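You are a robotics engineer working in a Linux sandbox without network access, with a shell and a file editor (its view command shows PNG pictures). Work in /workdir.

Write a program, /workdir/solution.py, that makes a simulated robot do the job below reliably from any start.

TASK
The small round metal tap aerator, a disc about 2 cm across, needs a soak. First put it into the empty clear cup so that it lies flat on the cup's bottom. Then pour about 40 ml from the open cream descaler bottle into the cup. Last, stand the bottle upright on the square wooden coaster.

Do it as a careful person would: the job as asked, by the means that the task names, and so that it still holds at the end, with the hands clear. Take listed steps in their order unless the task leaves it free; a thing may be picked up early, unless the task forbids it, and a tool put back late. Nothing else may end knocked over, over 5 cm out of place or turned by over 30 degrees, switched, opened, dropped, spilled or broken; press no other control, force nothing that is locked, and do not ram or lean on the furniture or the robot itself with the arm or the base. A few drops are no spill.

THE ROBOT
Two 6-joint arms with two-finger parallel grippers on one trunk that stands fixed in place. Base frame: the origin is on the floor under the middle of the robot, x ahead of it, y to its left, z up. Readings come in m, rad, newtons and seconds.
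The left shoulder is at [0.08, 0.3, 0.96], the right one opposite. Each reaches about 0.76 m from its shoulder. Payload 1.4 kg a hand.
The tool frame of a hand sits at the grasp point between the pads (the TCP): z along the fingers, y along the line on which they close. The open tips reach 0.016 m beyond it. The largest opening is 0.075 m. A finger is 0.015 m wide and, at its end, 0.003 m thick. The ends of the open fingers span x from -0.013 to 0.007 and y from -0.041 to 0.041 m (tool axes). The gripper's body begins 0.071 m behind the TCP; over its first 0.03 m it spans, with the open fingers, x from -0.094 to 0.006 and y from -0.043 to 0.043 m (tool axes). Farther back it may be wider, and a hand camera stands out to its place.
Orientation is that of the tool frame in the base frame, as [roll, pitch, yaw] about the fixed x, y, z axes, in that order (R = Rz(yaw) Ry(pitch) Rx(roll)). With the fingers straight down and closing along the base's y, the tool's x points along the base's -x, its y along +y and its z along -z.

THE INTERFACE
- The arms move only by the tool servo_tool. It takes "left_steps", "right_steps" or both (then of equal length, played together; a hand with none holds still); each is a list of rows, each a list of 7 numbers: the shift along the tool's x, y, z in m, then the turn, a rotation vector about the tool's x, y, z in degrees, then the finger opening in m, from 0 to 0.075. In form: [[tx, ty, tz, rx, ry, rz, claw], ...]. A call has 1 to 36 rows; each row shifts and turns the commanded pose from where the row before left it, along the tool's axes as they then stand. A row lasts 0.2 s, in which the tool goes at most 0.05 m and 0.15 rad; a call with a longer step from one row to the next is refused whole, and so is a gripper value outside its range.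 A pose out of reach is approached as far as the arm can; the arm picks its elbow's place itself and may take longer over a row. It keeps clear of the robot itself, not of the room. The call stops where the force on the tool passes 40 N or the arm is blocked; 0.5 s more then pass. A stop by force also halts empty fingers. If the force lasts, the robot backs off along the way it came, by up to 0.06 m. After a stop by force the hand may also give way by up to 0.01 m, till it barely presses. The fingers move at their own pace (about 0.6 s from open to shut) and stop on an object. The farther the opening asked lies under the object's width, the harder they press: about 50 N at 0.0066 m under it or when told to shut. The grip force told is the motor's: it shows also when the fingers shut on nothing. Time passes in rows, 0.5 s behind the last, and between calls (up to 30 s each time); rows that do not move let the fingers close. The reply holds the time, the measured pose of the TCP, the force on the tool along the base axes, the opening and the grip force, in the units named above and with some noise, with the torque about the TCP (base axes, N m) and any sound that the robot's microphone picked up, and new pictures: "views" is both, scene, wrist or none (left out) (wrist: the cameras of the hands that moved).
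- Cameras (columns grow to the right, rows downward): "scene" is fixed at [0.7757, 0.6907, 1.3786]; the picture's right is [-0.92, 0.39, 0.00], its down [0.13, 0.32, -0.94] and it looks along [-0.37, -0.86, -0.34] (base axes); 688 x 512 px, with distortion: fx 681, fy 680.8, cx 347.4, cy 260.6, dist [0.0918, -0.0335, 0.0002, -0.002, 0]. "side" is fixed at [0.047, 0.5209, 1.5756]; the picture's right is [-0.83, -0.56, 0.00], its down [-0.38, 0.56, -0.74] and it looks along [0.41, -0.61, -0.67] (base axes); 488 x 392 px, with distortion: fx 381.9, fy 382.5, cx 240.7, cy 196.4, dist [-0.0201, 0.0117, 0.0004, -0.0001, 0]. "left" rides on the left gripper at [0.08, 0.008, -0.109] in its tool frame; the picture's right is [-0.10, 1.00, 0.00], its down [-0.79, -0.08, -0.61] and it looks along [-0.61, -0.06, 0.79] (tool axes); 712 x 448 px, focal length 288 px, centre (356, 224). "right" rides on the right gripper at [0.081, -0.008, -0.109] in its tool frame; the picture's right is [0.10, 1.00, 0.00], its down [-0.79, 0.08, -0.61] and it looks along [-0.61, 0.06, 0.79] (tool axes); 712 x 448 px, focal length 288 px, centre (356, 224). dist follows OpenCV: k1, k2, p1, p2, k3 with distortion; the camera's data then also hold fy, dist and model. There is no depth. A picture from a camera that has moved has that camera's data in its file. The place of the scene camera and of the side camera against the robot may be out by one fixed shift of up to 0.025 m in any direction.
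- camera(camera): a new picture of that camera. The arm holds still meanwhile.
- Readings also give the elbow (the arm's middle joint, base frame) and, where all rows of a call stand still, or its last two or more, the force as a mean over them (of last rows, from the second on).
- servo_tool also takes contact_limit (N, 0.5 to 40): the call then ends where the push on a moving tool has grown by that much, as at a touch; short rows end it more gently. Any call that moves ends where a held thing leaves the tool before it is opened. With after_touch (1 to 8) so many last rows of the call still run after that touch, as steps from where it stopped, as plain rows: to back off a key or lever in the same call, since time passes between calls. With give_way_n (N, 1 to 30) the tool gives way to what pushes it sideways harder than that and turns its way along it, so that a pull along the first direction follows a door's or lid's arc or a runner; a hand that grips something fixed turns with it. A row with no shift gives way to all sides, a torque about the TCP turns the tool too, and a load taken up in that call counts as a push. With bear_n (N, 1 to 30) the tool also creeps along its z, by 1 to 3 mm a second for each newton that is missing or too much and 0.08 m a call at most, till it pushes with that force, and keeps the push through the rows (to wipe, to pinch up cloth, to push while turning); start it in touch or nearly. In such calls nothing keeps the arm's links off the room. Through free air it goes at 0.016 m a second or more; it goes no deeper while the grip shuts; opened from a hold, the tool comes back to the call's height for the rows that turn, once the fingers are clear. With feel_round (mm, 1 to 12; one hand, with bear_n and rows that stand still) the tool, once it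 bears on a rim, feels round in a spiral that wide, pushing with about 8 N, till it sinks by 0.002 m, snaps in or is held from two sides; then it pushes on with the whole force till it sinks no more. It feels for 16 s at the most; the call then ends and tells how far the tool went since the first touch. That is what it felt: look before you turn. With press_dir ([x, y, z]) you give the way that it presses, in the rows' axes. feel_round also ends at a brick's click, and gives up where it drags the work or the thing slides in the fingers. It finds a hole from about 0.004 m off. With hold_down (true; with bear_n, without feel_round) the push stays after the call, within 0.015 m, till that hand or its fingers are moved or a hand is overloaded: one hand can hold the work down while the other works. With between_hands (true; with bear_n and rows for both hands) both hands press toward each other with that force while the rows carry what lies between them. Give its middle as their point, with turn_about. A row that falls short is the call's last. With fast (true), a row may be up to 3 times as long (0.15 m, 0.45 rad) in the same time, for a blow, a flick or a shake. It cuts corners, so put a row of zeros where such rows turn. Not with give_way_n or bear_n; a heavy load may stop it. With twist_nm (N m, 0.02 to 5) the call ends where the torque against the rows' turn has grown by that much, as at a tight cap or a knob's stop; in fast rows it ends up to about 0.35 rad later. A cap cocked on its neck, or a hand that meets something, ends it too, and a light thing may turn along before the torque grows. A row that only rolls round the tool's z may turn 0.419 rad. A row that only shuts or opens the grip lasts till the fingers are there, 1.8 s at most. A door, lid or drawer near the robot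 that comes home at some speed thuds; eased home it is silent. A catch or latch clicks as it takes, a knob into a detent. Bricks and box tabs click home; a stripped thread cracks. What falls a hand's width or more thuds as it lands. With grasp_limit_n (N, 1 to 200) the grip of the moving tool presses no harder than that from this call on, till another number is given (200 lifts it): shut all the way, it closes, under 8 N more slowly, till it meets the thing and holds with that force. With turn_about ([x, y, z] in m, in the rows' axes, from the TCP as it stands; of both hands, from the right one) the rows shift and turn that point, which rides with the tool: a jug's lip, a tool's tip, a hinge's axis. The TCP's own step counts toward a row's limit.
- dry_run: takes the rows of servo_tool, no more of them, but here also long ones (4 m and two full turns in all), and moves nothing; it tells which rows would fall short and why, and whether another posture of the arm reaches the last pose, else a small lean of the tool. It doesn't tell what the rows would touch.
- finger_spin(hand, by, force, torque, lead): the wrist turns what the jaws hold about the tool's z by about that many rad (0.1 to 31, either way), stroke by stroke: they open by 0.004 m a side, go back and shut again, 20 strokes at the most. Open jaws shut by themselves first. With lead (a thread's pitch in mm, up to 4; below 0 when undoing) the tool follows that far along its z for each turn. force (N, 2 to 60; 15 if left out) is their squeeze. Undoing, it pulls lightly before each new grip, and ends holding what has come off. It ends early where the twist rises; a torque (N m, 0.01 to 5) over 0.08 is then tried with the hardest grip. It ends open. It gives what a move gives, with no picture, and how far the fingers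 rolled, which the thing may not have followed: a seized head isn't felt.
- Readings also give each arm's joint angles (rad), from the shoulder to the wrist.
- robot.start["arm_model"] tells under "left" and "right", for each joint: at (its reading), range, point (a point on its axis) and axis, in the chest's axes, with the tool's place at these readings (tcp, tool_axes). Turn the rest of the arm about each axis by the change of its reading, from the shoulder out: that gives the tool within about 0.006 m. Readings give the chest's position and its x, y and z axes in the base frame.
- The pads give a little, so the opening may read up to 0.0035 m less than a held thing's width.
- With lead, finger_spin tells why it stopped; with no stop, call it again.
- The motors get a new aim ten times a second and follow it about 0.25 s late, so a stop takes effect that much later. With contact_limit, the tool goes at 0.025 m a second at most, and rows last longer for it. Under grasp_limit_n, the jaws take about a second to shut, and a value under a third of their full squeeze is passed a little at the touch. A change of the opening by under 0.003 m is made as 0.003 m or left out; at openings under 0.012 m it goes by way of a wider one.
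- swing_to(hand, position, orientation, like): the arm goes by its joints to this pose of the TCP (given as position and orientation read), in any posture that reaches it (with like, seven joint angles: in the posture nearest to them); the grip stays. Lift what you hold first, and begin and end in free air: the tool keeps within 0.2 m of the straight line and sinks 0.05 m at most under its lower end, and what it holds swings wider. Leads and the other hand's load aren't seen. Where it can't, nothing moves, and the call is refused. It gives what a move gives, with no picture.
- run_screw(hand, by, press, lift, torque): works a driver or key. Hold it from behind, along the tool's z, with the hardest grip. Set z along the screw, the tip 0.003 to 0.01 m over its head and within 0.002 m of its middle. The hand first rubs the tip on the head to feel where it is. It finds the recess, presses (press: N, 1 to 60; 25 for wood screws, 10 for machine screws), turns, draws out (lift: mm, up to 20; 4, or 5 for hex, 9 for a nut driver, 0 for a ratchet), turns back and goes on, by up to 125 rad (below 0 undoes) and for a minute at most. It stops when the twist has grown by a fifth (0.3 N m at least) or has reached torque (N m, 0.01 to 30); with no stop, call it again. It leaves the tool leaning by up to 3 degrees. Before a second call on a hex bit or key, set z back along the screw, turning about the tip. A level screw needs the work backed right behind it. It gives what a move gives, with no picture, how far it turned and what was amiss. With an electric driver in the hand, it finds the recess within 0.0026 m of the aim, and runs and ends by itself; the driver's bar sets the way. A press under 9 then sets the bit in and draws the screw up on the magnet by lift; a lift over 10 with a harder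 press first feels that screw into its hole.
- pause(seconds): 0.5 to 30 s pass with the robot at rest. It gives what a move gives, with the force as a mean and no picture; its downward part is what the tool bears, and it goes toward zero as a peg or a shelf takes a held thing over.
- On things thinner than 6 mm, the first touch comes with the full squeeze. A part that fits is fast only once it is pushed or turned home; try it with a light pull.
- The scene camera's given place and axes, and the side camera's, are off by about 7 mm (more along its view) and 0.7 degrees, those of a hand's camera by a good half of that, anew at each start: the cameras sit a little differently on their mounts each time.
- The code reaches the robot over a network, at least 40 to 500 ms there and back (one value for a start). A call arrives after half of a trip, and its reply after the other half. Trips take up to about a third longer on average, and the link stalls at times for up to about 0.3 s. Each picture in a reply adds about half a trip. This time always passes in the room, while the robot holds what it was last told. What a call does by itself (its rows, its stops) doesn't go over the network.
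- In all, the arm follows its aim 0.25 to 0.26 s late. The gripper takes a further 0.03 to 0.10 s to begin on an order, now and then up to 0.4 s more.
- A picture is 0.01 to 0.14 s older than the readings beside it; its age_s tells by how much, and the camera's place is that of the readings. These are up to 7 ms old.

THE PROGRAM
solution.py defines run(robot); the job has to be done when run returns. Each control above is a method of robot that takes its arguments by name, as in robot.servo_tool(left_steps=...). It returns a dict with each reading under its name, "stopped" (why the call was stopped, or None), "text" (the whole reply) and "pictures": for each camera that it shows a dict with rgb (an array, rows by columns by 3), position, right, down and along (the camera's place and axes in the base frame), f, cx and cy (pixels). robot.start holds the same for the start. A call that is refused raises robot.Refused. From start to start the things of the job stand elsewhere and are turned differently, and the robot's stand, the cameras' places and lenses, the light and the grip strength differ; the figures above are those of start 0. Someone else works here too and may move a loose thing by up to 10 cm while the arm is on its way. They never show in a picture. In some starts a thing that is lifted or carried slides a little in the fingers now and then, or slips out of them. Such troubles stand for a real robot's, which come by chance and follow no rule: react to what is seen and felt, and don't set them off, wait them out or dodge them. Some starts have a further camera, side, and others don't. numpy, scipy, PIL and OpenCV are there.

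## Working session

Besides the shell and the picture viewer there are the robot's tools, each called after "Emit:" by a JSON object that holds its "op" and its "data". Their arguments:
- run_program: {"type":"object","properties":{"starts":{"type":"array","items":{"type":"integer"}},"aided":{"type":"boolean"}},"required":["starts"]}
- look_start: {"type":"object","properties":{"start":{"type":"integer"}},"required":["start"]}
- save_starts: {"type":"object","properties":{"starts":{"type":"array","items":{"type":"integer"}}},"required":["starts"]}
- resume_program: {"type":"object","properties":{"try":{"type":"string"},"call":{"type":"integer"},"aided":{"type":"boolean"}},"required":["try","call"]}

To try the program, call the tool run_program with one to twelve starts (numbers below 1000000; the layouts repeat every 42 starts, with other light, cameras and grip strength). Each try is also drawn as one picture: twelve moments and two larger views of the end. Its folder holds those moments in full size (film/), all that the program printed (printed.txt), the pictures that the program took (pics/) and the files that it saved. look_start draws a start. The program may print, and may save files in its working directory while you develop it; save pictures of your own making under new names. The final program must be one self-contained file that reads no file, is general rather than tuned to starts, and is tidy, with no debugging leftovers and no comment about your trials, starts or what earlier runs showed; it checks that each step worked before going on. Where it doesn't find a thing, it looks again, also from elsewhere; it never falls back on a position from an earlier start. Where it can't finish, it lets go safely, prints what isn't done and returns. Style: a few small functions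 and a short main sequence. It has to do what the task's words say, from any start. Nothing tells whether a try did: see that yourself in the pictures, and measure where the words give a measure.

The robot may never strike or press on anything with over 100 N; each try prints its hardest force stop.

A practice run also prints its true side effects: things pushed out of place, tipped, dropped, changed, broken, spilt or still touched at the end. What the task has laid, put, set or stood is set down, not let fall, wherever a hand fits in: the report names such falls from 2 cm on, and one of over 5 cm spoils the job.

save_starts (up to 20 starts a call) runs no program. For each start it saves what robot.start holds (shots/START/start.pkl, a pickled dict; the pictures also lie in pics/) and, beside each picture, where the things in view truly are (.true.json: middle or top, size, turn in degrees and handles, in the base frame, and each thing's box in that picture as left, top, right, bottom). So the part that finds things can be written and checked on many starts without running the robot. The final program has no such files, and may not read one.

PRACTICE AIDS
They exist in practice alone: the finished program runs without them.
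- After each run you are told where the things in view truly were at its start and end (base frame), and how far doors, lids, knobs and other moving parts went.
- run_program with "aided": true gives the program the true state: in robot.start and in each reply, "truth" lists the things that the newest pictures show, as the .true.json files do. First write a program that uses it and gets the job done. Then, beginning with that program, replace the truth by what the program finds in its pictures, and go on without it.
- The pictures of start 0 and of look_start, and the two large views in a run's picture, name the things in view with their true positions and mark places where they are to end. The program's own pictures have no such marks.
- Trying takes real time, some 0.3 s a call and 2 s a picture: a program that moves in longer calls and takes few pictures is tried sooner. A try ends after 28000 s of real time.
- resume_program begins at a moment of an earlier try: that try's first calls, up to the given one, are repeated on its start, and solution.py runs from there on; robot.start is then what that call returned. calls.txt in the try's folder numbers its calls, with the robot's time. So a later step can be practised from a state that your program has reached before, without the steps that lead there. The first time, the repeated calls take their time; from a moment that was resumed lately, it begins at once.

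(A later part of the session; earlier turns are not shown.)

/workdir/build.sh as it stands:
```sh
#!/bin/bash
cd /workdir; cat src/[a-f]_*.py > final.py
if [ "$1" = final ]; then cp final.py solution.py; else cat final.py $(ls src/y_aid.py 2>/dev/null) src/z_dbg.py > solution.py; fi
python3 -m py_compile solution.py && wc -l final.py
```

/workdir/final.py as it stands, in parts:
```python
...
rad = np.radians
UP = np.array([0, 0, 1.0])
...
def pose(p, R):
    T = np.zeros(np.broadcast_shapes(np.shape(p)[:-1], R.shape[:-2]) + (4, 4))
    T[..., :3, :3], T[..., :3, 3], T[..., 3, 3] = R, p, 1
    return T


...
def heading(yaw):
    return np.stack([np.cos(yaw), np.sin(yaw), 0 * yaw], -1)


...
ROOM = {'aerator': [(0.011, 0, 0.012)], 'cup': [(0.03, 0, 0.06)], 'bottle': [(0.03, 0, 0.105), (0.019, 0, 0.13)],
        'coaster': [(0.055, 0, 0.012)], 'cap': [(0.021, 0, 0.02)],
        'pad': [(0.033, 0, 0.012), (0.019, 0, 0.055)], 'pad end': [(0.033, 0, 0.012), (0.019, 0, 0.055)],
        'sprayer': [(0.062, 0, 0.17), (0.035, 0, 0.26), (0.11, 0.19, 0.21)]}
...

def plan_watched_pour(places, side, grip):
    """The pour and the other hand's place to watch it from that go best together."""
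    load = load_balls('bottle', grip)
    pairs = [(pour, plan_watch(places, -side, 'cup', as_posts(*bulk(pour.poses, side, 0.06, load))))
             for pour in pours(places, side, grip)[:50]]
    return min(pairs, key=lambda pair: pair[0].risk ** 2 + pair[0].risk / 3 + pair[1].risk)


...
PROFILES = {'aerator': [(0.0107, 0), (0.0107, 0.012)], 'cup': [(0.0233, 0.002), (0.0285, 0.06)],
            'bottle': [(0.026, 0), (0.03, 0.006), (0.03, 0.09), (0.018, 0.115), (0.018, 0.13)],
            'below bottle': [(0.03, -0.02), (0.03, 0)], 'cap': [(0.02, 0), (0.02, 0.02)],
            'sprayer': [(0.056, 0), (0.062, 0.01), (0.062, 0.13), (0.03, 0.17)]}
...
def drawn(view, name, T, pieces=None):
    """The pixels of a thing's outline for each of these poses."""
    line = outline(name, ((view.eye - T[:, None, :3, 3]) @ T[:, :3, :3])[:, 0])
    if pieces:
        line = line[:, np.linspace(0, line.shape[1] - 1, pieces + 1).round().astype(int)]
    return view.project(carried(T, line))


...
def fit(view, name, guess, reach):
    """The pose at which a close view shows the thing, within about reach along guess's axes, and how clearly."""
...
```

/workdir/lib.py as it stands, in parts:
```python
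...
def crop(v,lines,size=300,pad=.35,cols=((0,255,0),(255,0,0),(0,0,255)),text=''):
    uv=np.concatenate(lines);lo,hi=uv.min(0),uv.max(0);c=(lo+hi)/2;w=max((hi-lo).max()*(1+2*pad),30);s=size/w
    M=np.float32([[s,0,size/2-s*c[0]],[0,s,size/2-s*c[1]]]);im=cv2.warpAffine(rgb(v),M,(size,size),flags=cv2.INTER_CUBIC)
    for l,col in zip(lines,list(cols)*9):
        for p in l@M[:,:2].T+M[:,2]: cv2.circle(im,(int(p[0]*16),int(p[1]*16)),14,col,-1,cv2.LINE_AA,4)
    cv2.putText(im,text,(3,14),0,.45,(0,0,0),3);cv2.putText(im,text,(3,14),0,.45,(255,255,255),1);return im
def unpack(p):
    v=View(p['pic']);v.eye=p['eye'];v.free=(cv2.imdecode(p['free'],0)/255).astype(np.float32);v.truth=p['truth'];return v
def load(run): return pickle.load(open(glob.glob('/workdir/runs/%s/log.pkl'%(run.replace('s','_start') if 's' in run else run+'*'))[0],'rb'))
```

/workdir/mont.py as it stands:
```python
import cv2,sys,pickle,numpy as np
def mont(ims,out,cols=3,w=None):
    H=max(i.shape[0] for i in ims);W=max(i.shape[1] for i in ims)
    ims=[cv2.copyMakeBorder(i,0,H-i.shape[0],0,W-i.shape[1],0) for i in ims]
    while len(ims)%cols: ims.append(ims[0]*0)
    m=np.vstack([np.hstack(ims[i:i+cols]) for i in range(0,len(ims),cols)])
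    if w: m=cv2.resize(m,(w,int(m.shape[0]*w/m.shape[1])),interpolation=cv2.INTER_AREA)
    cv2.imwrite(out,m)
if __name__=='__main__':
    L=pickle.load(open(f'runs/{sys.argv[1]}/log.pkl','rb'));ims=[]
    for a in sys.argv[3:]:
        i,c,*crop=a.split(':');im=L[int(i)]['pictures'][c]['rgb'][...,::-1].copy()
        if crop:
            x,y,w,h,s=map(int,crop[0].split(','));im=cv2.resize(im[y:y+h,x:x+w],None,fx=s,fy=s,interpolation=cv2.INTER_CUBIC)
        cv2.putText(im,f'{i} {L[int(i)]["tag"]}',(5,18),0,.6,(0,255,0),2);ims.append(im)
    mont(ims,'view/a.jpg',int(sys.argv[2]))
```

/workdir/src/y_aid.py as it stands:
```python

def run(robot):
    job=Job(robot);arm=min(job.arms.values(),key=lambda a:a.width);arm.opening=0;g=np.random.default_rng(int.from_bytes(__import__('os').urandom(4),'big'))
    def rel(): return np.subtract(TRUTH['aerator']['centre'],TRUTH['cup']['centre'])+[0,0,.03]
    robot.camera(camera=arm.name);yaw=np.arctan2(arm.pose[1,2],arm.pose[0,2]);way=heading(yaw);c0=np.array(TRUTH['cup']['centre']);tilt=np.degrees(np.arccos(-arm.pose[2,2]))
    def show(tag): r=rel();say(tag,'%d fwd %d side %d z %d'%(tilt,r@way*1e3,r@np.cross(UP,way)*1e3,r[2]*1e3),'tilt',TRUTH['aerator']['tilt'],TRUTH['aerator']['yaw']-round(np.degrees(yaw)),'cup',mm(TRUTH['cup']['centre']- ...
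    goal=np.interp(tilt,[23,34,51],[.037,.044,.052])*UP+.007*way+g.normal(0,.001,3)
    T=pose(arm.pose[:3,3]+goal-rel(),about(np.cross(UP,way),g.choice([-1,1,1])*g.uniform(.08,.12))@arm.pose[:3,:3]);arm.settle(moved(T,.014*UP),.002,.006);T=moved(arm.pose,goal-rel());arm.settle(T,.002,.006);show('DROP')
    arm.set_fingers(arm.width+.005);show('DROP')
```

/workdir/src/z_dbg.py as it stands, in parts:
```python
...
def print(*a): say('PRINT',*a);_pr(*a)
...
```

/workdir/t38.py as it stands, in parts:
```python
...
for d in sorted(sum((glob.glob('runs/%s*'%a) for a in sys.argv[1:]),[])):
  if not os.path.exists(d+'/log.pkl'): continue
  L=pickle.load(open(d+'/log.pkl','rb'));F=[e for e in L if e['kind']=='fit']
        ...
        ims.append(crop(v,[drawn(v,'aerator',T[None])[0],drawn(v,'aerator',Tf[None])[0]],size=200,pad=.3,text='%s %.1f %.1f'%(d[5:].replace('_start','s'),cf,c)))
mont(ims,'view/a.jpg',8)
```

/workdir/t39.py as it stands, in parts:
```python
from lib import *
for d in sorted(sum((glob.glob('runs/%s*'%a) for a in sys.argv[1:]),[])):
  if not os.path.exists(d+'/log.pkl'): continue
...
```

Emit:
{"op": "resume_program", "data": {"try": "014_start5", "call": 40, "aided": true}}

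```text
start 5: the program ran to its end; ended at 61 s after 6 calls; force stops 0; side effects: dose cup is still touched; picture: runs/041_start5/film.png
truly, at the start (base frame, m): tap aerator middle [0.591, 0.228, 0.906], turned -162.0 degrees; dosing cup middle [0.491, 0.092, 0.93], turned 99.0 degrees; descaler bottle middle [0.719, -0.106, 0.965], turned -155.0 degrees; split wooden coaster middle [0.599, -0.186, 0.906], turned -89.0 degrees; paint pad middle [0.53, 0.249, 0.927], turned -90.0 degrees; pressure sprayer middle [0.63, -0.372, 1.006], turned -90.0 degrees; touch-up paint tray middle [0.53, 0.56, 0.91], turned -90.0 degrees; right tool drawer middle [0.636, -0.13, 0.761], slid to 0.0 (shut 0.0, open 0.336); sprayer vent key middle [0.676, -0.371, 1.056], slid to -0.0 (shut 0.0, open 0.003); dish soap bottle flip lid middle [0.234, -0.582, 0.776], turned to -0.0 degrees (shut 0.0, open 150.0); sprayer thumb trigger middle [0.63, -0.433, 1.105], slid to -0.0 (shut 0.0, open 0.003); soap bar middle [0.219, -0.586, 0.973], turned 179.0 degrees; sprayer pump handle middle [0.63, -0.371, 1.141], slid to -0.0 (shut 0.0, open 0.09); left tool drawer middle [0.636, 0.53, 0.761], slid to 0.0 (shut 0.0, open 0.336); soap bar middle [0.216, -0.586, 1.0], turned -177.0 degrees; glue gun switch middle [0.722, 0.462, 0.935], turned to -0.0 degrees (shut 0.0, open 40.0)
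truly, at the end (base frame, m): tap aerator middle [0.497, 0.088, 0.91], turned 151.0 degrees; dosing cup middle [0.492, 0.091, 0.93], turned 99.0 degrees; descaler bottle middle [0.719, -0.106, 0.965], turned -155.0 degrees; split wooden coaster middle [0.599, -0.186, 0.906], turned -89.0 degrees; paint pad middle [0.528, 0.249, 0.927], turned -90.0 degrees; descaler cap middle [0.8, 0.07, 0.91], turned 0.0 degrees; sprayer pump handle middle [0.63, -0.371, 1.141], slid to -0.0 (shut 0.0, open 0.09); right tool drawer middle [0.636, -0.13, 0.761], slid to 0.0 (shut 0.0, open 0.336); sprayer thumb trigger middle [0.63, -0.433, 1.105], slid to -0.0 (shut 0.0, open 0.003); pressure sprayer middle [0.63, -0.372, 1.006], turned -90.0 degrees; sprayer vent key middle [0.676, -0.371, 1.056], slid to -0.0 (shut 0.0, open 0.003); soap bar middle [0.216, -0.586, 1.0], turned -177.0 degrees; soap bar middle [0.219, -0.586, 0.973], turned 179.0 degrees; lantern middle [0.87, 0.25, 0.966], turned 0.0 degrees; lantern switch middle [0.887, 0.202, 0.928], turned to 0.0 degrees (shut 0.0, open 40.0); rechargeable battery middle [0.9, 0.13, 0.925], turned 0.0 degrees
truly, parts that move: right tool drawer slides from 0 (shut) to 336 (open) mm: 0 at the start, 0 to 0 on the way, 0 at the end; sprayer vent key slides from 0 (shut) to 3 (open) mm: -0 at the start, -0 to -0 on the way, -0 at the end; dish soap bottle flip lid turns from 0 (shut) to 150 (open) degrees: -0 at the start, -0 to -0 on the way, -0 at the end; sprayer thumb trigger slides from 0 (shut) to 3 (open) mm: -0 at the start, -0 to -0 on the way, -0 at the end; sprayer pump handle slides from 0 (shut) to 90 (open) mm: -0 at the start, -0 to -0 on the way, -0 at the end; left tool drawer slides from 0 (shut) to 336 (open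) mm: 0 at the start, 0 to 0 on the way, 0 at the end; glue gun switch turns from 0 (shut) to 40 (open) degrees: -0 at the start, -0 to -0 on the way, -0 at the end; lantern switch turns from 0 (shut) to 40 (open) degrees: 0 at the start, 0 to 0 on the way, 0 at the end
```

Emit:
{"op": "resume_program", "data": {"try": "014_start5", "call": 40, "aided": true}}

```text
start 5: the program ran to its end; ended at 62 s after 10 calls; force stops 0; side effects: dose cup is still touched; picture: runs/042_start5/film.png
truly, at the start (base frame, m): tap aerator middle [0.591, 0.228, 0.906], turned -162.0 degrees; dosing cup middle [0.491, 0.092, 0.93], turned 99.0 degrees; descaler bottle middle [0.719, -0.106, 0.965], turned -155.0 degrees; split wooden coaster middle [0.599, -0.186, 0.906], turned -89.0 degrees; paint pad middle [0.53, 0.249, 0.927], turned -90.0 degrees; pressure sprayer middle [0.63, -0.372, 1.006], turned -90.0 degrees; touch-up paint tray middle [0.53, 0.56, 0.91], turned -90.0 degrees; right tool drawer middle [0.636, -0.13, 0.761], slid to 0.0 (shut 0.0, open 0.336); sprayer vent key middle [0.676, -0.371, 1.056], slid to -0.0 (shut 0.0, open 0.003); dish soap bottle flip lid middle [0.234, -0.582, 0.776], turned to -0.0 degrees (shut 0.0, open 150.0); sprayer thumb trigger middle [0.63, -0.433, 1.105], slid to -0.0 (shut 0.0, open 0.003); soap bar middle [0.219, -0.586, 0.973], turned 179.0 degrees; sprayer pump handle middle [0.63, -0.371, 1.141], slid to -0.0 (shut 0.0, open 0.09); left tool drawer middle [0.636, 0.53, 0.761], slid to 0.0 (shut 0.0, open 0.336); soap bar middle [0.216, -0.586, 1.0], turned -177.0 degrees; glue gun switch middle [0.722, 0.462, 0.935], turned to -0.0 degrees (shut 0.0, open 40.0)
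truly, at the end (base frame, m): tap aerator middle [0.495, 0.088, 0.91], turned 150.0 degrees; dosing cup middle [0.489, 0.091, 0.93], turned 101.0 degrees; descaler bottle middle [0.719, -0.106, 0.965], turned -155.0 degrees; split wooden coaster middle [0.599, -0.186, 0.906], turned -89.0 degrees; paint pad middle [0.528, 0.249, 0.927], turned -90.0 degrees; descaler cap middle [0.8, 0.07, 0.91], turned 0.0 degrees; sprayer pump handle middle [0.63, -0.371, 1.141], slid to -0.0 (shut 0.0, open 0.09); right tool drawer middle [0.636, -0.13, 0.761], slid to 0.0 (shut 0.0, open 0.336); sprayer thumb trigger middle [0.63, -0.433, 1.105], slid to -0.0 (shut 0.0, open 0.003); pressure sprayer middle [0.63, -0.372, 1.006], turned -90.0 degrees; sprayer vent key middle [0.676, -0.371, 1.056], slid to -0.0 (shut 0.0, open 0.003); soap bar middle [0.216, -0.586, 1.0], turned -177.0 degrees; soap bar middle [0.219, -0.586, 0.973], turned 179.0 degrees; lantern middle [0.87, 0.25, 0.966], turned 0.0 degrees; lantern switch middle [0.887, 0.202, 0.928], turned to 0.0 degrees (shut 0.0, open 40.0); rechargeable battery middle [0.9, 0.13, 0.925], turned 0.0 degrees
truly, parts that move: right tool drawer slides from 0 (shut) to 336 (open) mm: 0 at the start, 0 to 0 on the way, 0 at the end; sprayer vent key slides from 0 (shut) to 3 (open) mm: -0 at the start, -0 to -0 on the way, -0 at the end; dish soap bottle flip lid turns from 0 (shut) to 150 (open) degrees: -0 at the start, -0 to -0 on the way, -0 at the end; sprayer thumb trigger slides from 0 (shut) to 3 (open) mm: -0 at the start, -0 to -0 on the way, -0 at the end; sprayer pump handle slides from 0 (shut) to 90 (open) mm: -0 at the start, -0 to -0 on the way, -0 at the end; left tool drawer slides from 0 (shut) to 336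 (open) mm: 0 at the start, 0 to 0 on the way, 0 at the end; glue gun switch turns from 0 (shut) to 40 (open) degrees: -0 at the start, -0 to -0 on the way, -0 at the end; lantern switch turns from 0 (shut) to 40 (open) degrees: 0 at the start, 0 to 0 on the way, 0 at the end
```

```bash
cd /workdir; grep -h DROP runs/03[7-9]*/out.txt runs/04*/out.txt | cut -c15-100 | paste - -
```

```text
 24 fwd 5 side 0 z 38 tilt 6 175.0 cup [0. 0. 0.] 0	 24 fwd 5 side 0 z 9 tilt 0 175.0 cup [0. 0. 0.] 0
 24 fwd 7 side 0 z 37 tilt 2 175.0 cup [-3. -1.  0.] 0	 24 fwd 8 side -1 z 9 tilt 0 175.0 cup [-3.  0.  0.] 0
 24 fwd 5 side 1 z 42 tilt 3 175.0 cup [-2. -1.  0.] 0	 24 fwd 10 side 3 z 9 tilt 0 176.0 cup [-1. -1.  0.] 0
 24 fwd 8 side 0 z 37 tilt 8 175.0 cup [0. 0. 0.] 0	 24 fwd 6 side 0 z 9 tilt 0 175.0 cup [2. 0. 0.] 0
 24 fwd 8 side 0 z 36 tilt 6 175.0 cup [0. 0. 0.] 0	 24 fwd 5 side 0 z 9 tilt 0 176.0 cup [ 1. -1.  0.] 0
 24 fwd 6 side 0 z 39 tilt 3 175.0 cup [-2. -2.  0.] 0	 24 fwd 6 side 0 z 9 tilt 0 175.0 cup [-2. -1.  0.] 0
```

```bash
cd /workdir; grep -H MOVED runs/019*/out.txt | cut -c6-130 | head -30; python3 t38.py 019 014; python3 - <<'E'
from lib import *
for d in sorted(glob.glob('runs/01[34]*')):
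    L=pickle.load(open(d+'/log.pkl','rb'));prev={}
    for i,e in enumerate(L):
        t=e.get('view',{}).get('truth') or e.get('truth')
        for k in ('aerator','cup','bottle','coaster','pad','cap'):
            if k in t:
                if k in prev and .02<np.linalg.norm(np.subtract(t[k]['centre'],prev[k])) and abs(t[k]['centre'][2]-prev[k][2])<.002 and i<8: print(d,i,e['kind'],e.get('name'),k,prev[k],t[k]['centre'])
                prev[k]=t[k]['centre']
E
```

```text
019_start0/out.txt: 31  52.2 MOVED aerator [0.425, -0.021, 0.906] [0.422, -0.025, 0.907] 4
019_start0/out.txt: 40  64.4 MOVED aerator [0.607, 0.035, 0.96] [0.612, 0.047, 0.91] 0
019_start10/out.txt: 31  57.0 MOVED aerator [0.542, 0.067, 0.906] [0.54, 0.072, 0.906] 1
019_start10/out.txt: 41  69.1 MOVED aerator [0.604, -0.02, 0.962] [0.607, -0.017, 0.91] 0
019_start10/out.txt:214 309.2 MOVED bottle [0.697, -0.149, 0.979] [0.694, -0.152, 0.977] 0
019_start11/out.txt: 30  47.6 MOVED aerator [0.506, 0.165, 0.906] [0.509, 0.168, 0.906] 0
019_start11/out.txt: 41  61.6 MOVED aerator [0.456, -0.024, 0.959] [0.456, -0.021, 0.91] 0
019_start12/out.txt: 39  77.6 MOVED aerator [0.52, -0.033, 0.962] [0.519, -0.041, 0.914] 90
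019_start2/out.txt: 32  71.1 MOVED aerator [0.484, 0.037, 0.906] [0.479, 0.038, 0.906] 2
019_start2/out.txt: 41  87.7 MOVED aerator [0.45, -0.058, 0.957] [0.458, -0.054, 0.914] 90
019_start7/out.txt: 44  73.7 MOVED aerator [0.509, -0.062, 0.953] [0.509, -0.062, 0.91] 0
019_start9/out.txt: 44  72.5 MOVED aerator [0.701, 0.006, 0.962] [0.705, 0.009, 0.91] 180
014_start16 90 cup 1.86 flat 0.89 edge 1.82 [-7.  2. 12.] true [-12.   4.  14.] axis [-1.    0.02  0.01] 1s
014_start4 0 cup 1.30 flat 2.75 edge 1.41 [-1.  3. 15.] true [ 4.  1. 10.] axis [-0.95  0.27  0.14] 1s
014_start5 0 cup 1.28 flat 2.94 edge 1.75 [-4. -4. 14.] true [ 1. -6. 10.] axis [-0.79  0.6   0.1 ] 1s
014_start8 90 cup 1.51 flat 0.77 edge 1.28 [-5. -7. 14.] true [-7. -5. 14.] axis [-0.48  0.88 -0.03] 1s
019_start0 0 cup 1.91 flat 2.61 edge 1.27 [-0. 12. 15.] true [ 4.  9. 10.] axis [-0.96  0.28  0.09] 1s
019_start10 0 cup 2.25 flat 2.52 edge 1.22 [-2.  1. 15.] true [ 3.  7. 10.] axis [-0.95 -0.31  0.05] 1s
019_start11 0 cup 3.02 flat 1.59 edge 1.74 [-12. -16.  15.] true [ 3.  0. 10.] axis [-0.77 -0.64 -0.09] 1s
019_start12 90 cup 1.92 flat 0.97 edge 1.89 [-6. -5. 16.] true [-6. -5. 14.] axis [-0.78 -0.63  0.  ] 1s
019_start2 90 cup 1.67 flat 0.91 edge 1.91 [ 4.  3. 16.] true [ 7.  8. 14.] axis [-0.67 -0.75 -0.02] 1s
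019_start7 0 cup 1.88 flat 2.90 edge 1.35 [-3.  4. 14.] true [ 1. -1. 10.] axis [-0.53  0.84  0.08] 1s
019_start9 180 cup 2.12 flat 2.81 edge 0.96 [-16.   7.  12.] true [-7.  6. 10.] axis [-0.75  0.67  0.02] 1s
runs/014_start16 4 fit aerator aerator [0.604, 0.119, 0.906] [0.599, 0.032, 0.906]
runs/014_start2 1 fit aerator cup [0.452, -0.062, 0.93] [0.438, 0.012, 0.93]
runs/014_start2 6 fit aerator cup [0.437, 0.032, 0.93] [0.46, 0.025, 0.93]
```

```bash
cd /workdir; cat > t40.py <<'E'
from lib import *
PROFILES['mouth']=[(.018,0),(.018,.012)];ROOM['mouth']=[(.018,0,.012)];ims=[]
for d in sorted(sum((glob.glob('runs/%s*'%a) for a in sys.argv[1:]),[])):
  if not os.path.exists(d+'/log.pkl'): continue
  L=pickle.load(open(d+'/log.pkl','rb'));lv=[i for i,e in enumerate(L) if e.get('kind')=='level']
  if not lv: continue
  o=[l for l in open(d+'/out.txt') if 'plan_watched' in l][-1].split();way=heading(rad(int(o[o.index('yaw')+1])+int(o[o.index('swing')+1])))
  c=L[lv[0]-1];b=[e for e in L[:lv[0]] if e.get('name')=='bottle'][-1];v=unpack(c['view']);side=min((1,-1),key=lambda s:np.linalg.norm(b['arms'][s][:3,3]-b['view']['eye']))
  G=c['arms'][side]@np.linalg.inv(b['arms'][side])@b['T']@pose(.118*UP,np.eye(3));p=[e for e in L[:lv[0]-1] if e.get('name')=='cup'][-1]['T']
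  prior=G[:3,3]-(p@[0,0,.06,1])[:3];rim=(c['T']@[0,0,.06,1])[:3];G[:3,3]=rim+prior
  t0=time.time();T,s=fit(v,'mouth',G,.03);t=v.truth;a=rad(t['bottle']['tilt']);ax=np.sin(a)*way+np.cos(a)*UP
  true=np.array(t['bottle']['centre'])+.065*ax-t['cup']['centre']-.03*UP
  ray=(rim-v.eye)*[1,1,0];ray/=np.linalg.norm(ray);B=np.array([ray,np.cross(UP,ray),UP]);m=lambda x:(B@x*1e3).round()
  print(d[5:],'%.2f'%s,'(depth,lat,up) prior err',m(prior+.012*G[:3,2]-true),'fit err',m((T@[0,0,.012,1])[:3]-rim-true),'way vs ray %d'%np.degrees(np.arctan2(*(B@way)[1::-1])),'%.1fs'%(time.time()-t0))
  ims.append(crop(v,[drawn(v,'mouth',T[None])[0],drawn(v,'cup',c['T'][None])[0]],size=300,pad=.1)[::-1,::-1].copy())
mont(ims,'view/a.jpg',5)
E
python3 t40.py 013 014 019
```

```text
013_start1 2.43 (depth,lat,up) prior err [ 5.  4. -5.] fit err [ 2. -4.  0.] way vs ray -158 0.2s
013_start13 2.35 (depth,lat,up) prior err [-2. -5.  1.] fit err [-4.  0. -0.] way vs ray 69 0.2s
013_start3 2.44 (depth,lat,up) prior err [ 6. 14. -6.] fit err [8. 1. 1.] way vs ray -64 0.1s
014_start4 2.76 (depth,lat,up) prior err [-5. 13. -7.] fit err [-1.  6.  0.] way vs ray 81 0.2s
014_start5 1.98 (depth,lat,up) prior err [12. -1. -3.] fit err [10. -2. -2.] way vs ray -134 0.1s
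019_start0 2.69 (depth,lat,up) prior err [ 4. -0. -3.] fit err [33.  5. -2.] way vs ray 168 0.1s
019_start10 2.64 (depth,lat,up) prior err [ 1. -2. -2.] fit err [6. 1. 2.] way vs ray -173 0.1s
019_start11 2.17 (depth,lat,up) prior err [-12.  -3.  -3.] fit err [-1.  3. -3.] way vs ray 163 0.1s
019_start7 2.00 (depth,lat,up) prior err [-4.  1. -2.] fit err [ 4.  1. -3.] way vs ray 47 0.1s
019_start9 2.05 (depth,lat,up) prior err [-1. 12. -2.] fit err [13. -0. -1.] way vs ray 153 0.1s
```

View /workdir/view/a.jpg

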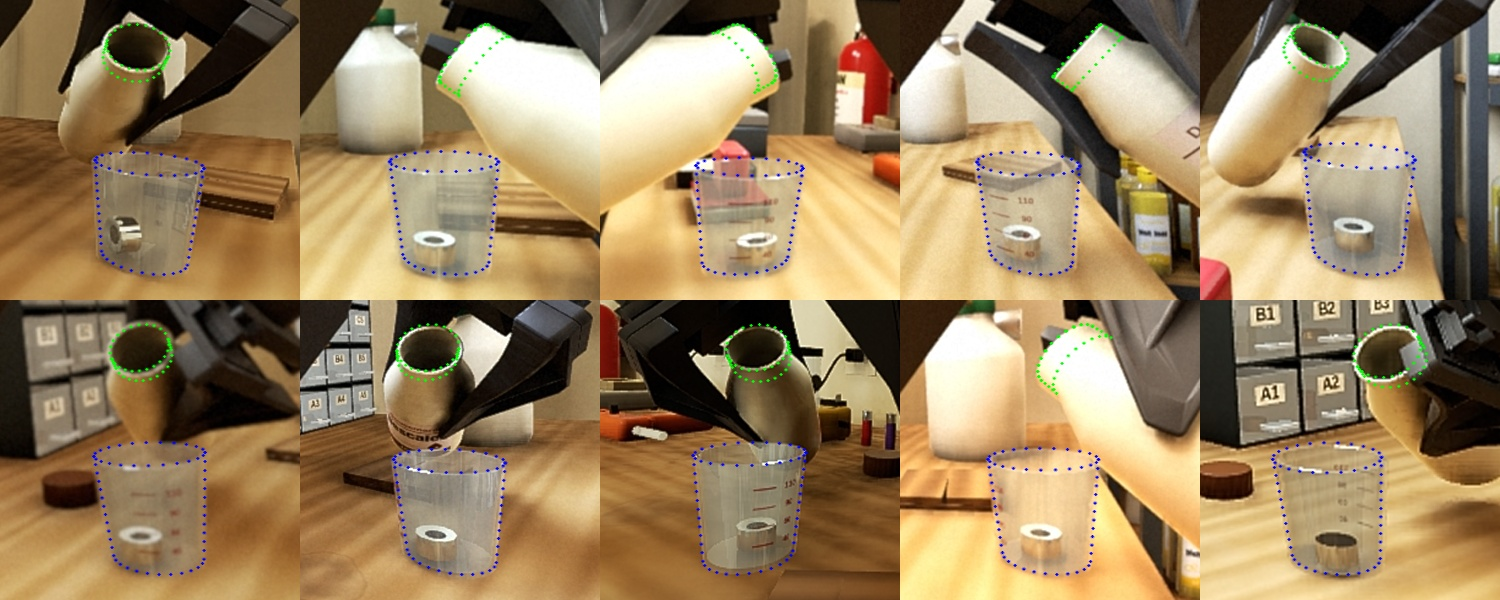

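```bash
cd /workdir && rm -f src/y_aid.py && ./build.sh && cat src/a_geo.py src/b_plan.py
```

```text
1029 final.py
"""Put the aerator into the cup, pour 40 ml of descaler over it and stand the bottle on the coaster."""
from collections import namedtuple
from itertools import product

import cv2
import numpy as np
from scipy import ndimage
from scipy.optimize import least_squares
from scipy.spatial.transform import Rotation

rad = np.radians
UP = np.array([0, 0, 1.0])
BENCH = 0.9
OPEN = 0.075
CUP_FLOOR = 0.004
DOSE = 40


class Setback(Exception):
    """A step did not work as planned."""


# ---------------------------------------------------------------- geometry

def turn(vector):
    vector = np.array(vector, float)
    return Rotation.from_rotvec(vector.reshape(-1, 3)).as_matrix().reshape(vector.shape[:-1] + (3, 3))


def about(axis, angle):
    return turn(np.asarray(angle)[..., None] * np.asarray(axis))


def rotation_vector(R):
    return Rotation.from_matrix(R).as_rotvec()


def pose(p, R):
    T = np.zeros(np.broadcast_shapes(np.shape(p)[:-1], R.shape[:-2]) + (4, 4))
    T[..., :3, :3], T[..., :3, 3], T[..., 3, 3] = R, p, 1
    return T


def moved(T, shift):
    return pose(T[..., :3, 3] + shift, T[..., :3, :3])


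def carried(T, points):
    return points @ np.swapaxes(T[..., :3, :3], -1, -2) + T[..., None, :3, 3]


def heading(yaw):
    return np.stack([np.cos(yaw), np.sin(yaw), 0 * yaw], -1)


def aim(yaw, tilt):
    """Tool axes with the fingers tilted from straight down toward the given heading."""
    return about(UP, yaw) @ about([0, 1, 0], np.pi - np.asarray(tilt))


def between(A, B, count):
    """Evenly spaced poses after A, up to B."""
    part = np.arange(1, count + 1)[:, None] / count
    swing = rotation_vector(A[:3, :3].T @ B[:3, :3])
    return pose(A[:3, 3] + part * (B - A)[:3, 3], A[:3, :3] @ turn(part * swing))


def shoulder(side):
    return np.array([0.06, 0.3 * side, 0.96])


def bearing(side, p):
    return np.arctan2(*(p - shoulder(side))[1::-1])


# ---------------------------------------------------------------- the arm's reach and bulk

UPPER_ARM, FOREARM = 0.264, 0.2522
JOINT_LOW = np.array([-2.5, -1.5, -1.0, -1.536, -1.536, -2.06])
JOINT_HIGH = np.array([2.5, 2.05, 3.05, 1.536, 1.536, 2.06])
# Balls (x, y, z, radius) in tool axes; a finger's y counts from its pad.
FINGER = np.array([[-3, 1, 8, 8], [-8, 2, -12, 11], [-6, 8, -38, 13], [-32, 6, -38, 14],
                   [-70, 8, -58, 17], [-15, 12, -60, 17]]) / 1000
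HAND = np.array([[80, 0, -109, 18], [45, 0, -120, 12], [-15, 25, -85, 24], [-15, -25, -85, 24],
                 [-73, 25, -85, 24], [-73, -25, -85, 24], [-44, 0, -130, 40], [-44, 0, -180, 45],
                 [-85, 0, -170, 40]]) / 1000


def posture(T, side):
    """Joint angles for tool poses, the span from shoulder to wrist, and points along the arm."""
    R = T[..., :3, :3]
    centre = T[..., :3, 3] - R @ [0.044, 0, 0.1663] - shoulder(side)
    yaw = np.arctan2(centre[..., 1], centre[..., 0])
    M = about(UP, -yaw) @ R
    pitch = np.arctan2(M[..., 0, 2], M[..., 2, 2]) % (2 * np.pi)
    out = np.hypot(centre[..., 0], centre[..., 1]) - 0.02 - 0.074 * np.sin(pitch)
    up = centre[..., 2] - 0.074 * np.cos(pitch)
    span = np.hypot(out, up)
    bend = np.arccos(np.clip((span ** 2 - UPPER_ARM ** 2 - FOREARM ** 2) / (2 * UPPER_ARM * FOREARM), -1, 1))
    lean = np.arctan2(out, up) - np.arctan2(FOREARM * np.sin(bend), UPPER_ARM + FOREARM * np.cos(bend))
    joints = np.stack([yaw, lean, bend + 0.24, pitch - lean - bend - 0.24, np.arcsin(M[..., 1, 2].clip(-1, 1)),
                       np.arctan2(M[..., 1, 0], M[..., 1, 1])], -1)
    part = np.linspace(0, 1, 5)
    radial = 0.02 + np.multiply.outer(UPPER_ARM * np.sin(lean), 1 - part) + np.multiply.outer(out, part)
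    height = np.multiply.outer(UPPER_ARM * np.cos(lean), 1 - part) + np.multiply.outer(up, part)
    return joints, span, shoulder(side) + radial[..., None] * heading(yaw)[..., None, :] + height[..., None] * UP


def bulk(T, side, opening, load=()):
    """Centres and radii of balls that stand for the hand (its camera first), its load and the forearm."""
    finger = FINGER + [0, opening / 2, 0, 0]
    balls = np.vstack([HAND, finger, finger * [1, -1, 1, 1], np.reshape(load, (-1, 4))])
    return np.concatenate([carried(T, balls[:, :3]), posture(T, side)[2]], -2), np.r_[balls[:, 3], [0.042] * 5]


def gap(centres, radii, posts):
    """The least room between balls and upright posts (x, y, radius, bottom, top); height counts double."""
    x, y, z = np.moveaxis(centres[..., None, :], -1, 0)
    aside = np.hypot(x - posts[:, 0], y - posts[:, 1]) - posts[:, 2] - radii[:, None]
    above = 2 * (np.maximum(z - posts[:, 4], posts[:, 3] - z) - radii[:, None])
    return np.maximum(aside, above).min((-1, -2))


def risk(T, side, posts, opening=OPEN, load=()):
    """How near tool poses come to a collision or to the arm's limits: 0 is at ease, from 1 on it can't be done."""
    joints, span, _ = posture(T, side)
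    centres, radii = bulk(T, side, opening, load)
    return np.max([1 - gap(centres, radii, posts) / 0.035,
                   1 - (centres[..., 0, 2] - BENCH - 0.014) / 0.02,
                   1 - np.minimum(joints - JOINT_LOW, JOINT_HIGH - joints).min(-1) / 0.15,
                   (span - 0.48) / 0.036, 0 * span], 0)


# ---------------------------------------------------------------- planning

# The room that each thing takes, as posts (radius, bottom, top) over its foot.
ROOM = {'aerator': [(0.011, 0, 0.012)], 'cup': [(0.03, 0, 0.06)], 'bottle': [(0.03, 0, 0.105), (0.019, 0, 0.13)],
        'coaster': [(0.055, 0, 0.012)], 'cap': [(0.021, 0, 0.02)],
        'pad': [(0.033, 0, 0.012), (0.019, 0, 0.055)], 'pad end': [(0.033, 0, 0.012), (0.019, 0, 0.055)],
        'sprayer': [(0.062, 0, 0.17), (0.035, 0, 0.26), (0.11, 0.19, 0.21)]}
# Ways to hold a thing: tilts of the fingers, the TCP's height over the foot and its distance short of the axis.
Hold = namedtuple('Hold', 'tilts height short opening squeeze width')
PINCH = Hold(np.arange(20, 56, 2.5), 0.019, 0.007, 0.045, 20, 0.0205)
OVER_CUP = Hold(np.arange(20, 73, 2.5), 0.066, 0.005, 0.03, 20, 0.0205)
NECK = Hold(np.arange(60, 97, 4), 0.122, 0.006, 0.065, 40, 0.037)
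BODY = Hold(np.arange(62, 79, 4), np.array([0.06, 0.061, 0.067, 0.075, 0.084]), 0.002, OPEN, 40, 0.0585)
RIM = Hold(np.arange(42, 67, 4), np.array([0.046] * 5 + [0.05, 0.056]), 0.002, OPEN, 10, 0.055)
RELAY = {'aerator': PINCH, 'bottle': NECK}
YAWS = rad(np.arange(-60, 61, 7.5))
Plan = namedtuple('Plan', 'risk side take put')
Pour = namedtuple('Pour', 'risk yaw swing poses')


def obstacles(places, *without):
    trunk = [0, 0, 0.1, 0, 1.0]
    return np.array([trunk] + [[*p[:2], r, p[2] + low, p[2] + high] for name, p in places.items()
                               if name not in without for r, low, high in ROOM[name]])


def as_posts(centres, radii):
    z = centres[..., 2]
    return np.stack([centres[..., 0], centres[..., 1], radii + 0 * z, z - radii, z + radii], -1).reshape(-1, 5)


def backed_off(T, distance=0.07):
    return moved(T, -distance * T[..., :3, 2])


def load_balls(name, grip):
    radius, heights = {'aerator': (0.011, [0.006]), 'cup': (0.03, [0.025]), 'bottle': (0.03, [0.025, 0.06, 0.1])}[name]
    return [[*(grip @ [0, 0, z, 1])[:3], radius] for z in heights]


def target_in(cup, side):
    """The point of the cup to aim at: its middle, or a little nearer where the arm is at full stretch."""
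    distance = np.hypot(*(cup - shoulder(side))[:2])
    return cup - np.interp(distance, [0.67, 0.71], [0, 0.008]) * heading(bearing(side, cup))


def blindness(T, target, posts, parts=(0.15, 0.9)):
    """How near the posts come to (these parts of) the lines of sight from hands at T to the target; 1 is a touch."""
    eye, part = carried(T, HAND[:1, :3]), np.linspace(*parts, 8)
    return 1 - gap(eye + part[:, None] * (target - eye), 0.012 * part, posts) / 0.02


def holds(side, foot, hold, posts):
    """For each tilt, the best tool pose to hold a thing that stands at foot, and the risk of going there."""
    yaws = bearing(side, foot) + YAWS
    T = pose(foot + np.reshape(hold.height, (-1, 1, 1)) * UP - hold.short * heading(yaws),
             aim(yaws, rad(hold.tilts)[:, None]))
    way = np.stack([backed_off(T, distance) for distance in (0, 0.035, 0.07)])
    risks = np.maximum(risk(way, side, posts, hold.opening), 0.8 * blindness(way, foot + 0.008 * UP, posts))
    risks = risks.max(0) + 0.1 * YAWS ** 2
    return T[np.arange(len(T)), risks.argmin(1)], risks.min(1)


def pour_poses(cup, grip, yaw, swing, tips):
    """Tool poses that tip the bottle, held at grip in tool axes, toward yaw + swing with its lip over the cup."""
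    way = heading(yaw + swing)
    tipped = about(np.cross(UP, way), rad(tips))
    height = np.interp(tips, [0, 30, 55, 65, 75, 85], [0.17, 0.14, 0.106, 0.098, 0.092, 0.09])
    lip = cup + height[..., None] * UP - np.interp(tips, [0, 30, 55], [0.075, 0.045, 0.012])[..., None] * way
    foot = lip - (tipped @ (0.017 * way + 0.13 * UP)[..., None])[..., 0]
    return pose(foot, tipped @ about(UP, yaw)) @ np.linalg.inv(grip)


def grip_on(thing, T):
    """The pose of a round thing in the axes of the tool at T, spun so that its x points away from the hand."""
    grip = np.linalg.inv(T) @ thing
    return grip @ pose(0 * UP, about(UP, np.arctan2(grip[2, 1], grip[2, 0])))


def pours(places, side, grip):
    """Ways to tip the held bottle, best first; the more it tips forward, the farther the stream is from the fingers."""
    cup = target_in(places['cup'], side)
    yaw, swing = np.array(list(product(bearing(side, cup) + YAWS, rad([-70, -60, -50, 50, 60, 70])))).T
    T = pour_poses(cup, grip, yaw, swing, np.array([0, 30, 55, 75, 95.0])[:, None])
    risks = risk(T, side, obstacles(places, 'cup', 'bottle', 'aerator'), 0.06, load_balls('bottle', grip)).max(0)
    risks += 0.4 * (abs(swing) - rad(50)) + 0.02 * abs(yaw - bearing(side, cup))
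    return [Pour(risks[i], yaw[i], swing[i], T[2:, i]) for i in risks.argsort()]


def plan_carry(places, name, hold, goal, *without):
    """The best hand and poses to take a thing and stand it at goal."""
    plans = []
    for side in (1, -1):
        take, taking = holds(side, places[name], hold, obstacles(places, name))
        put, putting = holds(side, goal, hold, obstacles(places, name, *without))
        risks = np.maximum(taking, putting)
        best = (risks + 0.002 * hold.tilts).argmin()
        plans.append(Plan(risks[best], side, take[best], put[best]))
    return min(plans, key=lambda plan: plan.risk)


def plan_setting(places, side, name, grip, goal, *without):
    """The best pose to stand a held thing at goal."""
    T = pose(goal, about(UP, bearing(side, goal) + YAWS)) @ np.linalg.inv(grip)
    way = np.stack([T, moved(T, 0.03 * UP), backed_off(T)])
    risks = risk(way, side, obstacles(places, name, *without)).max(0) + 0.1 * YAWS ** 2
    return Plan(risks.min(), side, None, T[risks.argmin()])


def plan_insertion(places):
    """The best hand and poses to take the aerator and let it go, nearly level, in the cup."""
    plans = []
    for side in (1, -1):
        take, taking = holds(side, places['aerator'], PINCH, obstacles(places, 'aerator'))
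        put, putting = holds(side, target_in(places['cup'], side), OVER_CUP, obstacles(places, 'aerator', 'cup'))
        slant = abs(OVER_CUP.tilts - PINCH.tilts[:, None] - 2.5)  # the hand sags a little more in the air
        risks = (taking[:, None] ** 3 + putting ** 3 + 0.3 * np.tanh(slant / 6) ** 2 + (slant / 25) ** 3) ** (1 / 3)
        i, j = np.unravel_index((risks + 0.01 * abs(PINCH.tilts - 30)[:, None]).argmin(), risks.shape)
        plans.append(Plan(risks[i, j], side, take[i], put[j]))
    return min(plans, key=lambda plan: plan.risk)


def plan_pouring(places):
    """The best hand and pose to take the bottle for the pour, and if it can, to stand it on the coaster."""
    plans = []
    for side in (1, -1):
        take, taking = holds(side, places['bottle'], BODY, obstacles(places, 'bottle'))
        put, putting = holds(side, places['coaster'] + 0.012 * UP, BODY, obstacles(places, 'bottle', 'coaster'))
        for i in np.flatnonzero(taking < 1.2):
            pouring = pours(places, side, grip_on(pose(places['bottle'], np.eye(3)), take[i]))[0].risk
            total = (taking[i] ** 3 + pouring ** 3 + min(putting[i], 0.7) ** 3 + 0.05 * abs(i - 1.5) ** 2) ** (1 / 3)
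            plans.append(Plan(total, side, take[i], put[i]))
    return min(plans, key=lambda plan: plan.risk, default=Plan(3, 0, None, None))


def plan_standing(places, hold=BODY):
    return plan_carry(places, 'bottle', hold, places['coaster'] + 0.012 * UP, 'coaster')


def free_spots(places, name):
    """Places on the bare bench among the known things, well clear of each."""
    hull = cv2.convexHull(np.float32([p[:2] for p in places.values()]))
    spots = np.array([[x, y, BENCH] for x, y in product(np.arange(0.36, 0.8, 0.03), np.arange(-0.36, 0.36, 0.03))
                      if cv2.pointPolygonTest(hull, (x, y), True) > 0])
    return spots[gap(spots[:, None], np.array([ROOM[name][0][0]]), obstacles(places, name)) > 0.03]


def plan_relay(places, stages):
    """The aerator's or bottle's move to a free spot that most eases the stages, or None if none is worth it."""
    def trouble(layout):
        return sum(min(stage(layout).risk, 3) ** 3 for stage in stages)

    best, least = None, trouble(places) - 0.4
    for name in set(RELAY) & set(places):
        carries = [(plan_carry(places, name, RELAY[name], spot), spot) for spot in free_spots(places, name)[::2]]
        for plan, spot in carries:
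            cost = plan.risk ** 3 / 2 + np.linalg.norm(spot - places[name]) / 2
            if plan.risk < 1.05 and cost < least:
                cost += trouble({**places, name: spot})
                if cost < least:
                    best, least = (name, spot, plan), cost
    return best


def plan_watch(places, side, name, other, load=()):
    """A pose, clear of the other arm, from which this hand's camera sees a thing past its shut fingers and load."""
    tilt, lift, askance = (42, 0.07, 0.55) if load else (48, 0.03, 0.45)
    way, aside, distance = np.array(list(product(bearing(side, places[name]) + np.arange(-1.2, 1.3, 0.15),
                                                 [-askance, askance], [0.2, 0.24, 0.28, 0.33, 0.4]))).T
    eye = places[name] - distance[:, None] * heading(way) + (lift + 0.33 * distance[:, None]) * UP
    R = aim(way + aside, rad(tilt))
    T = pose(eye - R @ HAND[0, :3], R)
    things, middle = obstacles(places, name), places[name] + 0.4 * ROOM[name][0][2] * UP
    risks = np.max([risk(T, side, obstacles(places), 0, load), 1.5 - gap(*bulk(T, side, 0), other) / 0.06,
                    blindness(T, middle, np.vstack([other, things]), (0.2, 0.85)),
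                    0.55 * blindness(T, middle, things, (1.1, 1.4)).clip(max=1)], 0)
    risks = risks ** 2 + 2.5 * abs(distance - 0.2 - 0.04 * bool(load))
    return Plan(risks.min(), side, None, T[risks.argmin()])


def plan_watched_pour(places, side, grip):
    """The pour and the other hand's place to watch it from that go best together."""
    load = load_balls('bottle', grip)
    pairs = [(pour, plan_watch(places, -side, 'cup', as_posts(*bulk(pour.poses, side, 0.06, load))))
             for pour in pours(places, side, grip)[:50]]
    return min(pairs, key=lambda pair: pair[0].risk ** 2 + pair[0].risk / 3 + pair[1].risk)


def plan_way(start, goal, side, posts, opening, load):
    """Poses to pass from start to goal: each end is raised and drawn back as far as is best."""
    def detours(T):
        back = -heading(bearing(side, T[:3, 3]))
        return [moved(T, up * UP + far * back) for up, far in product([0, 0.04, 0.09, 0.15], [0, 0.06, 0.14])]

    def cost(A, B):
        risks = risk(between(A, B, 12), side, posts, opening, load)
        return (risks ** 4).mean() + risks.max() ** 4 + np.linalg.norm((B - A)[:3, 3])

    outs = [(cost(start, A), A) for A in detours(start)]
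    ins = [(cost(goal, B), B) for B in detours(goal)]
    _, A, B = min(((a + b + cost(A, B), A, B) for (a, A), (b, B) in product(outs, ins)), key=lambda way: way[0])
    return [A, B, goal]
```

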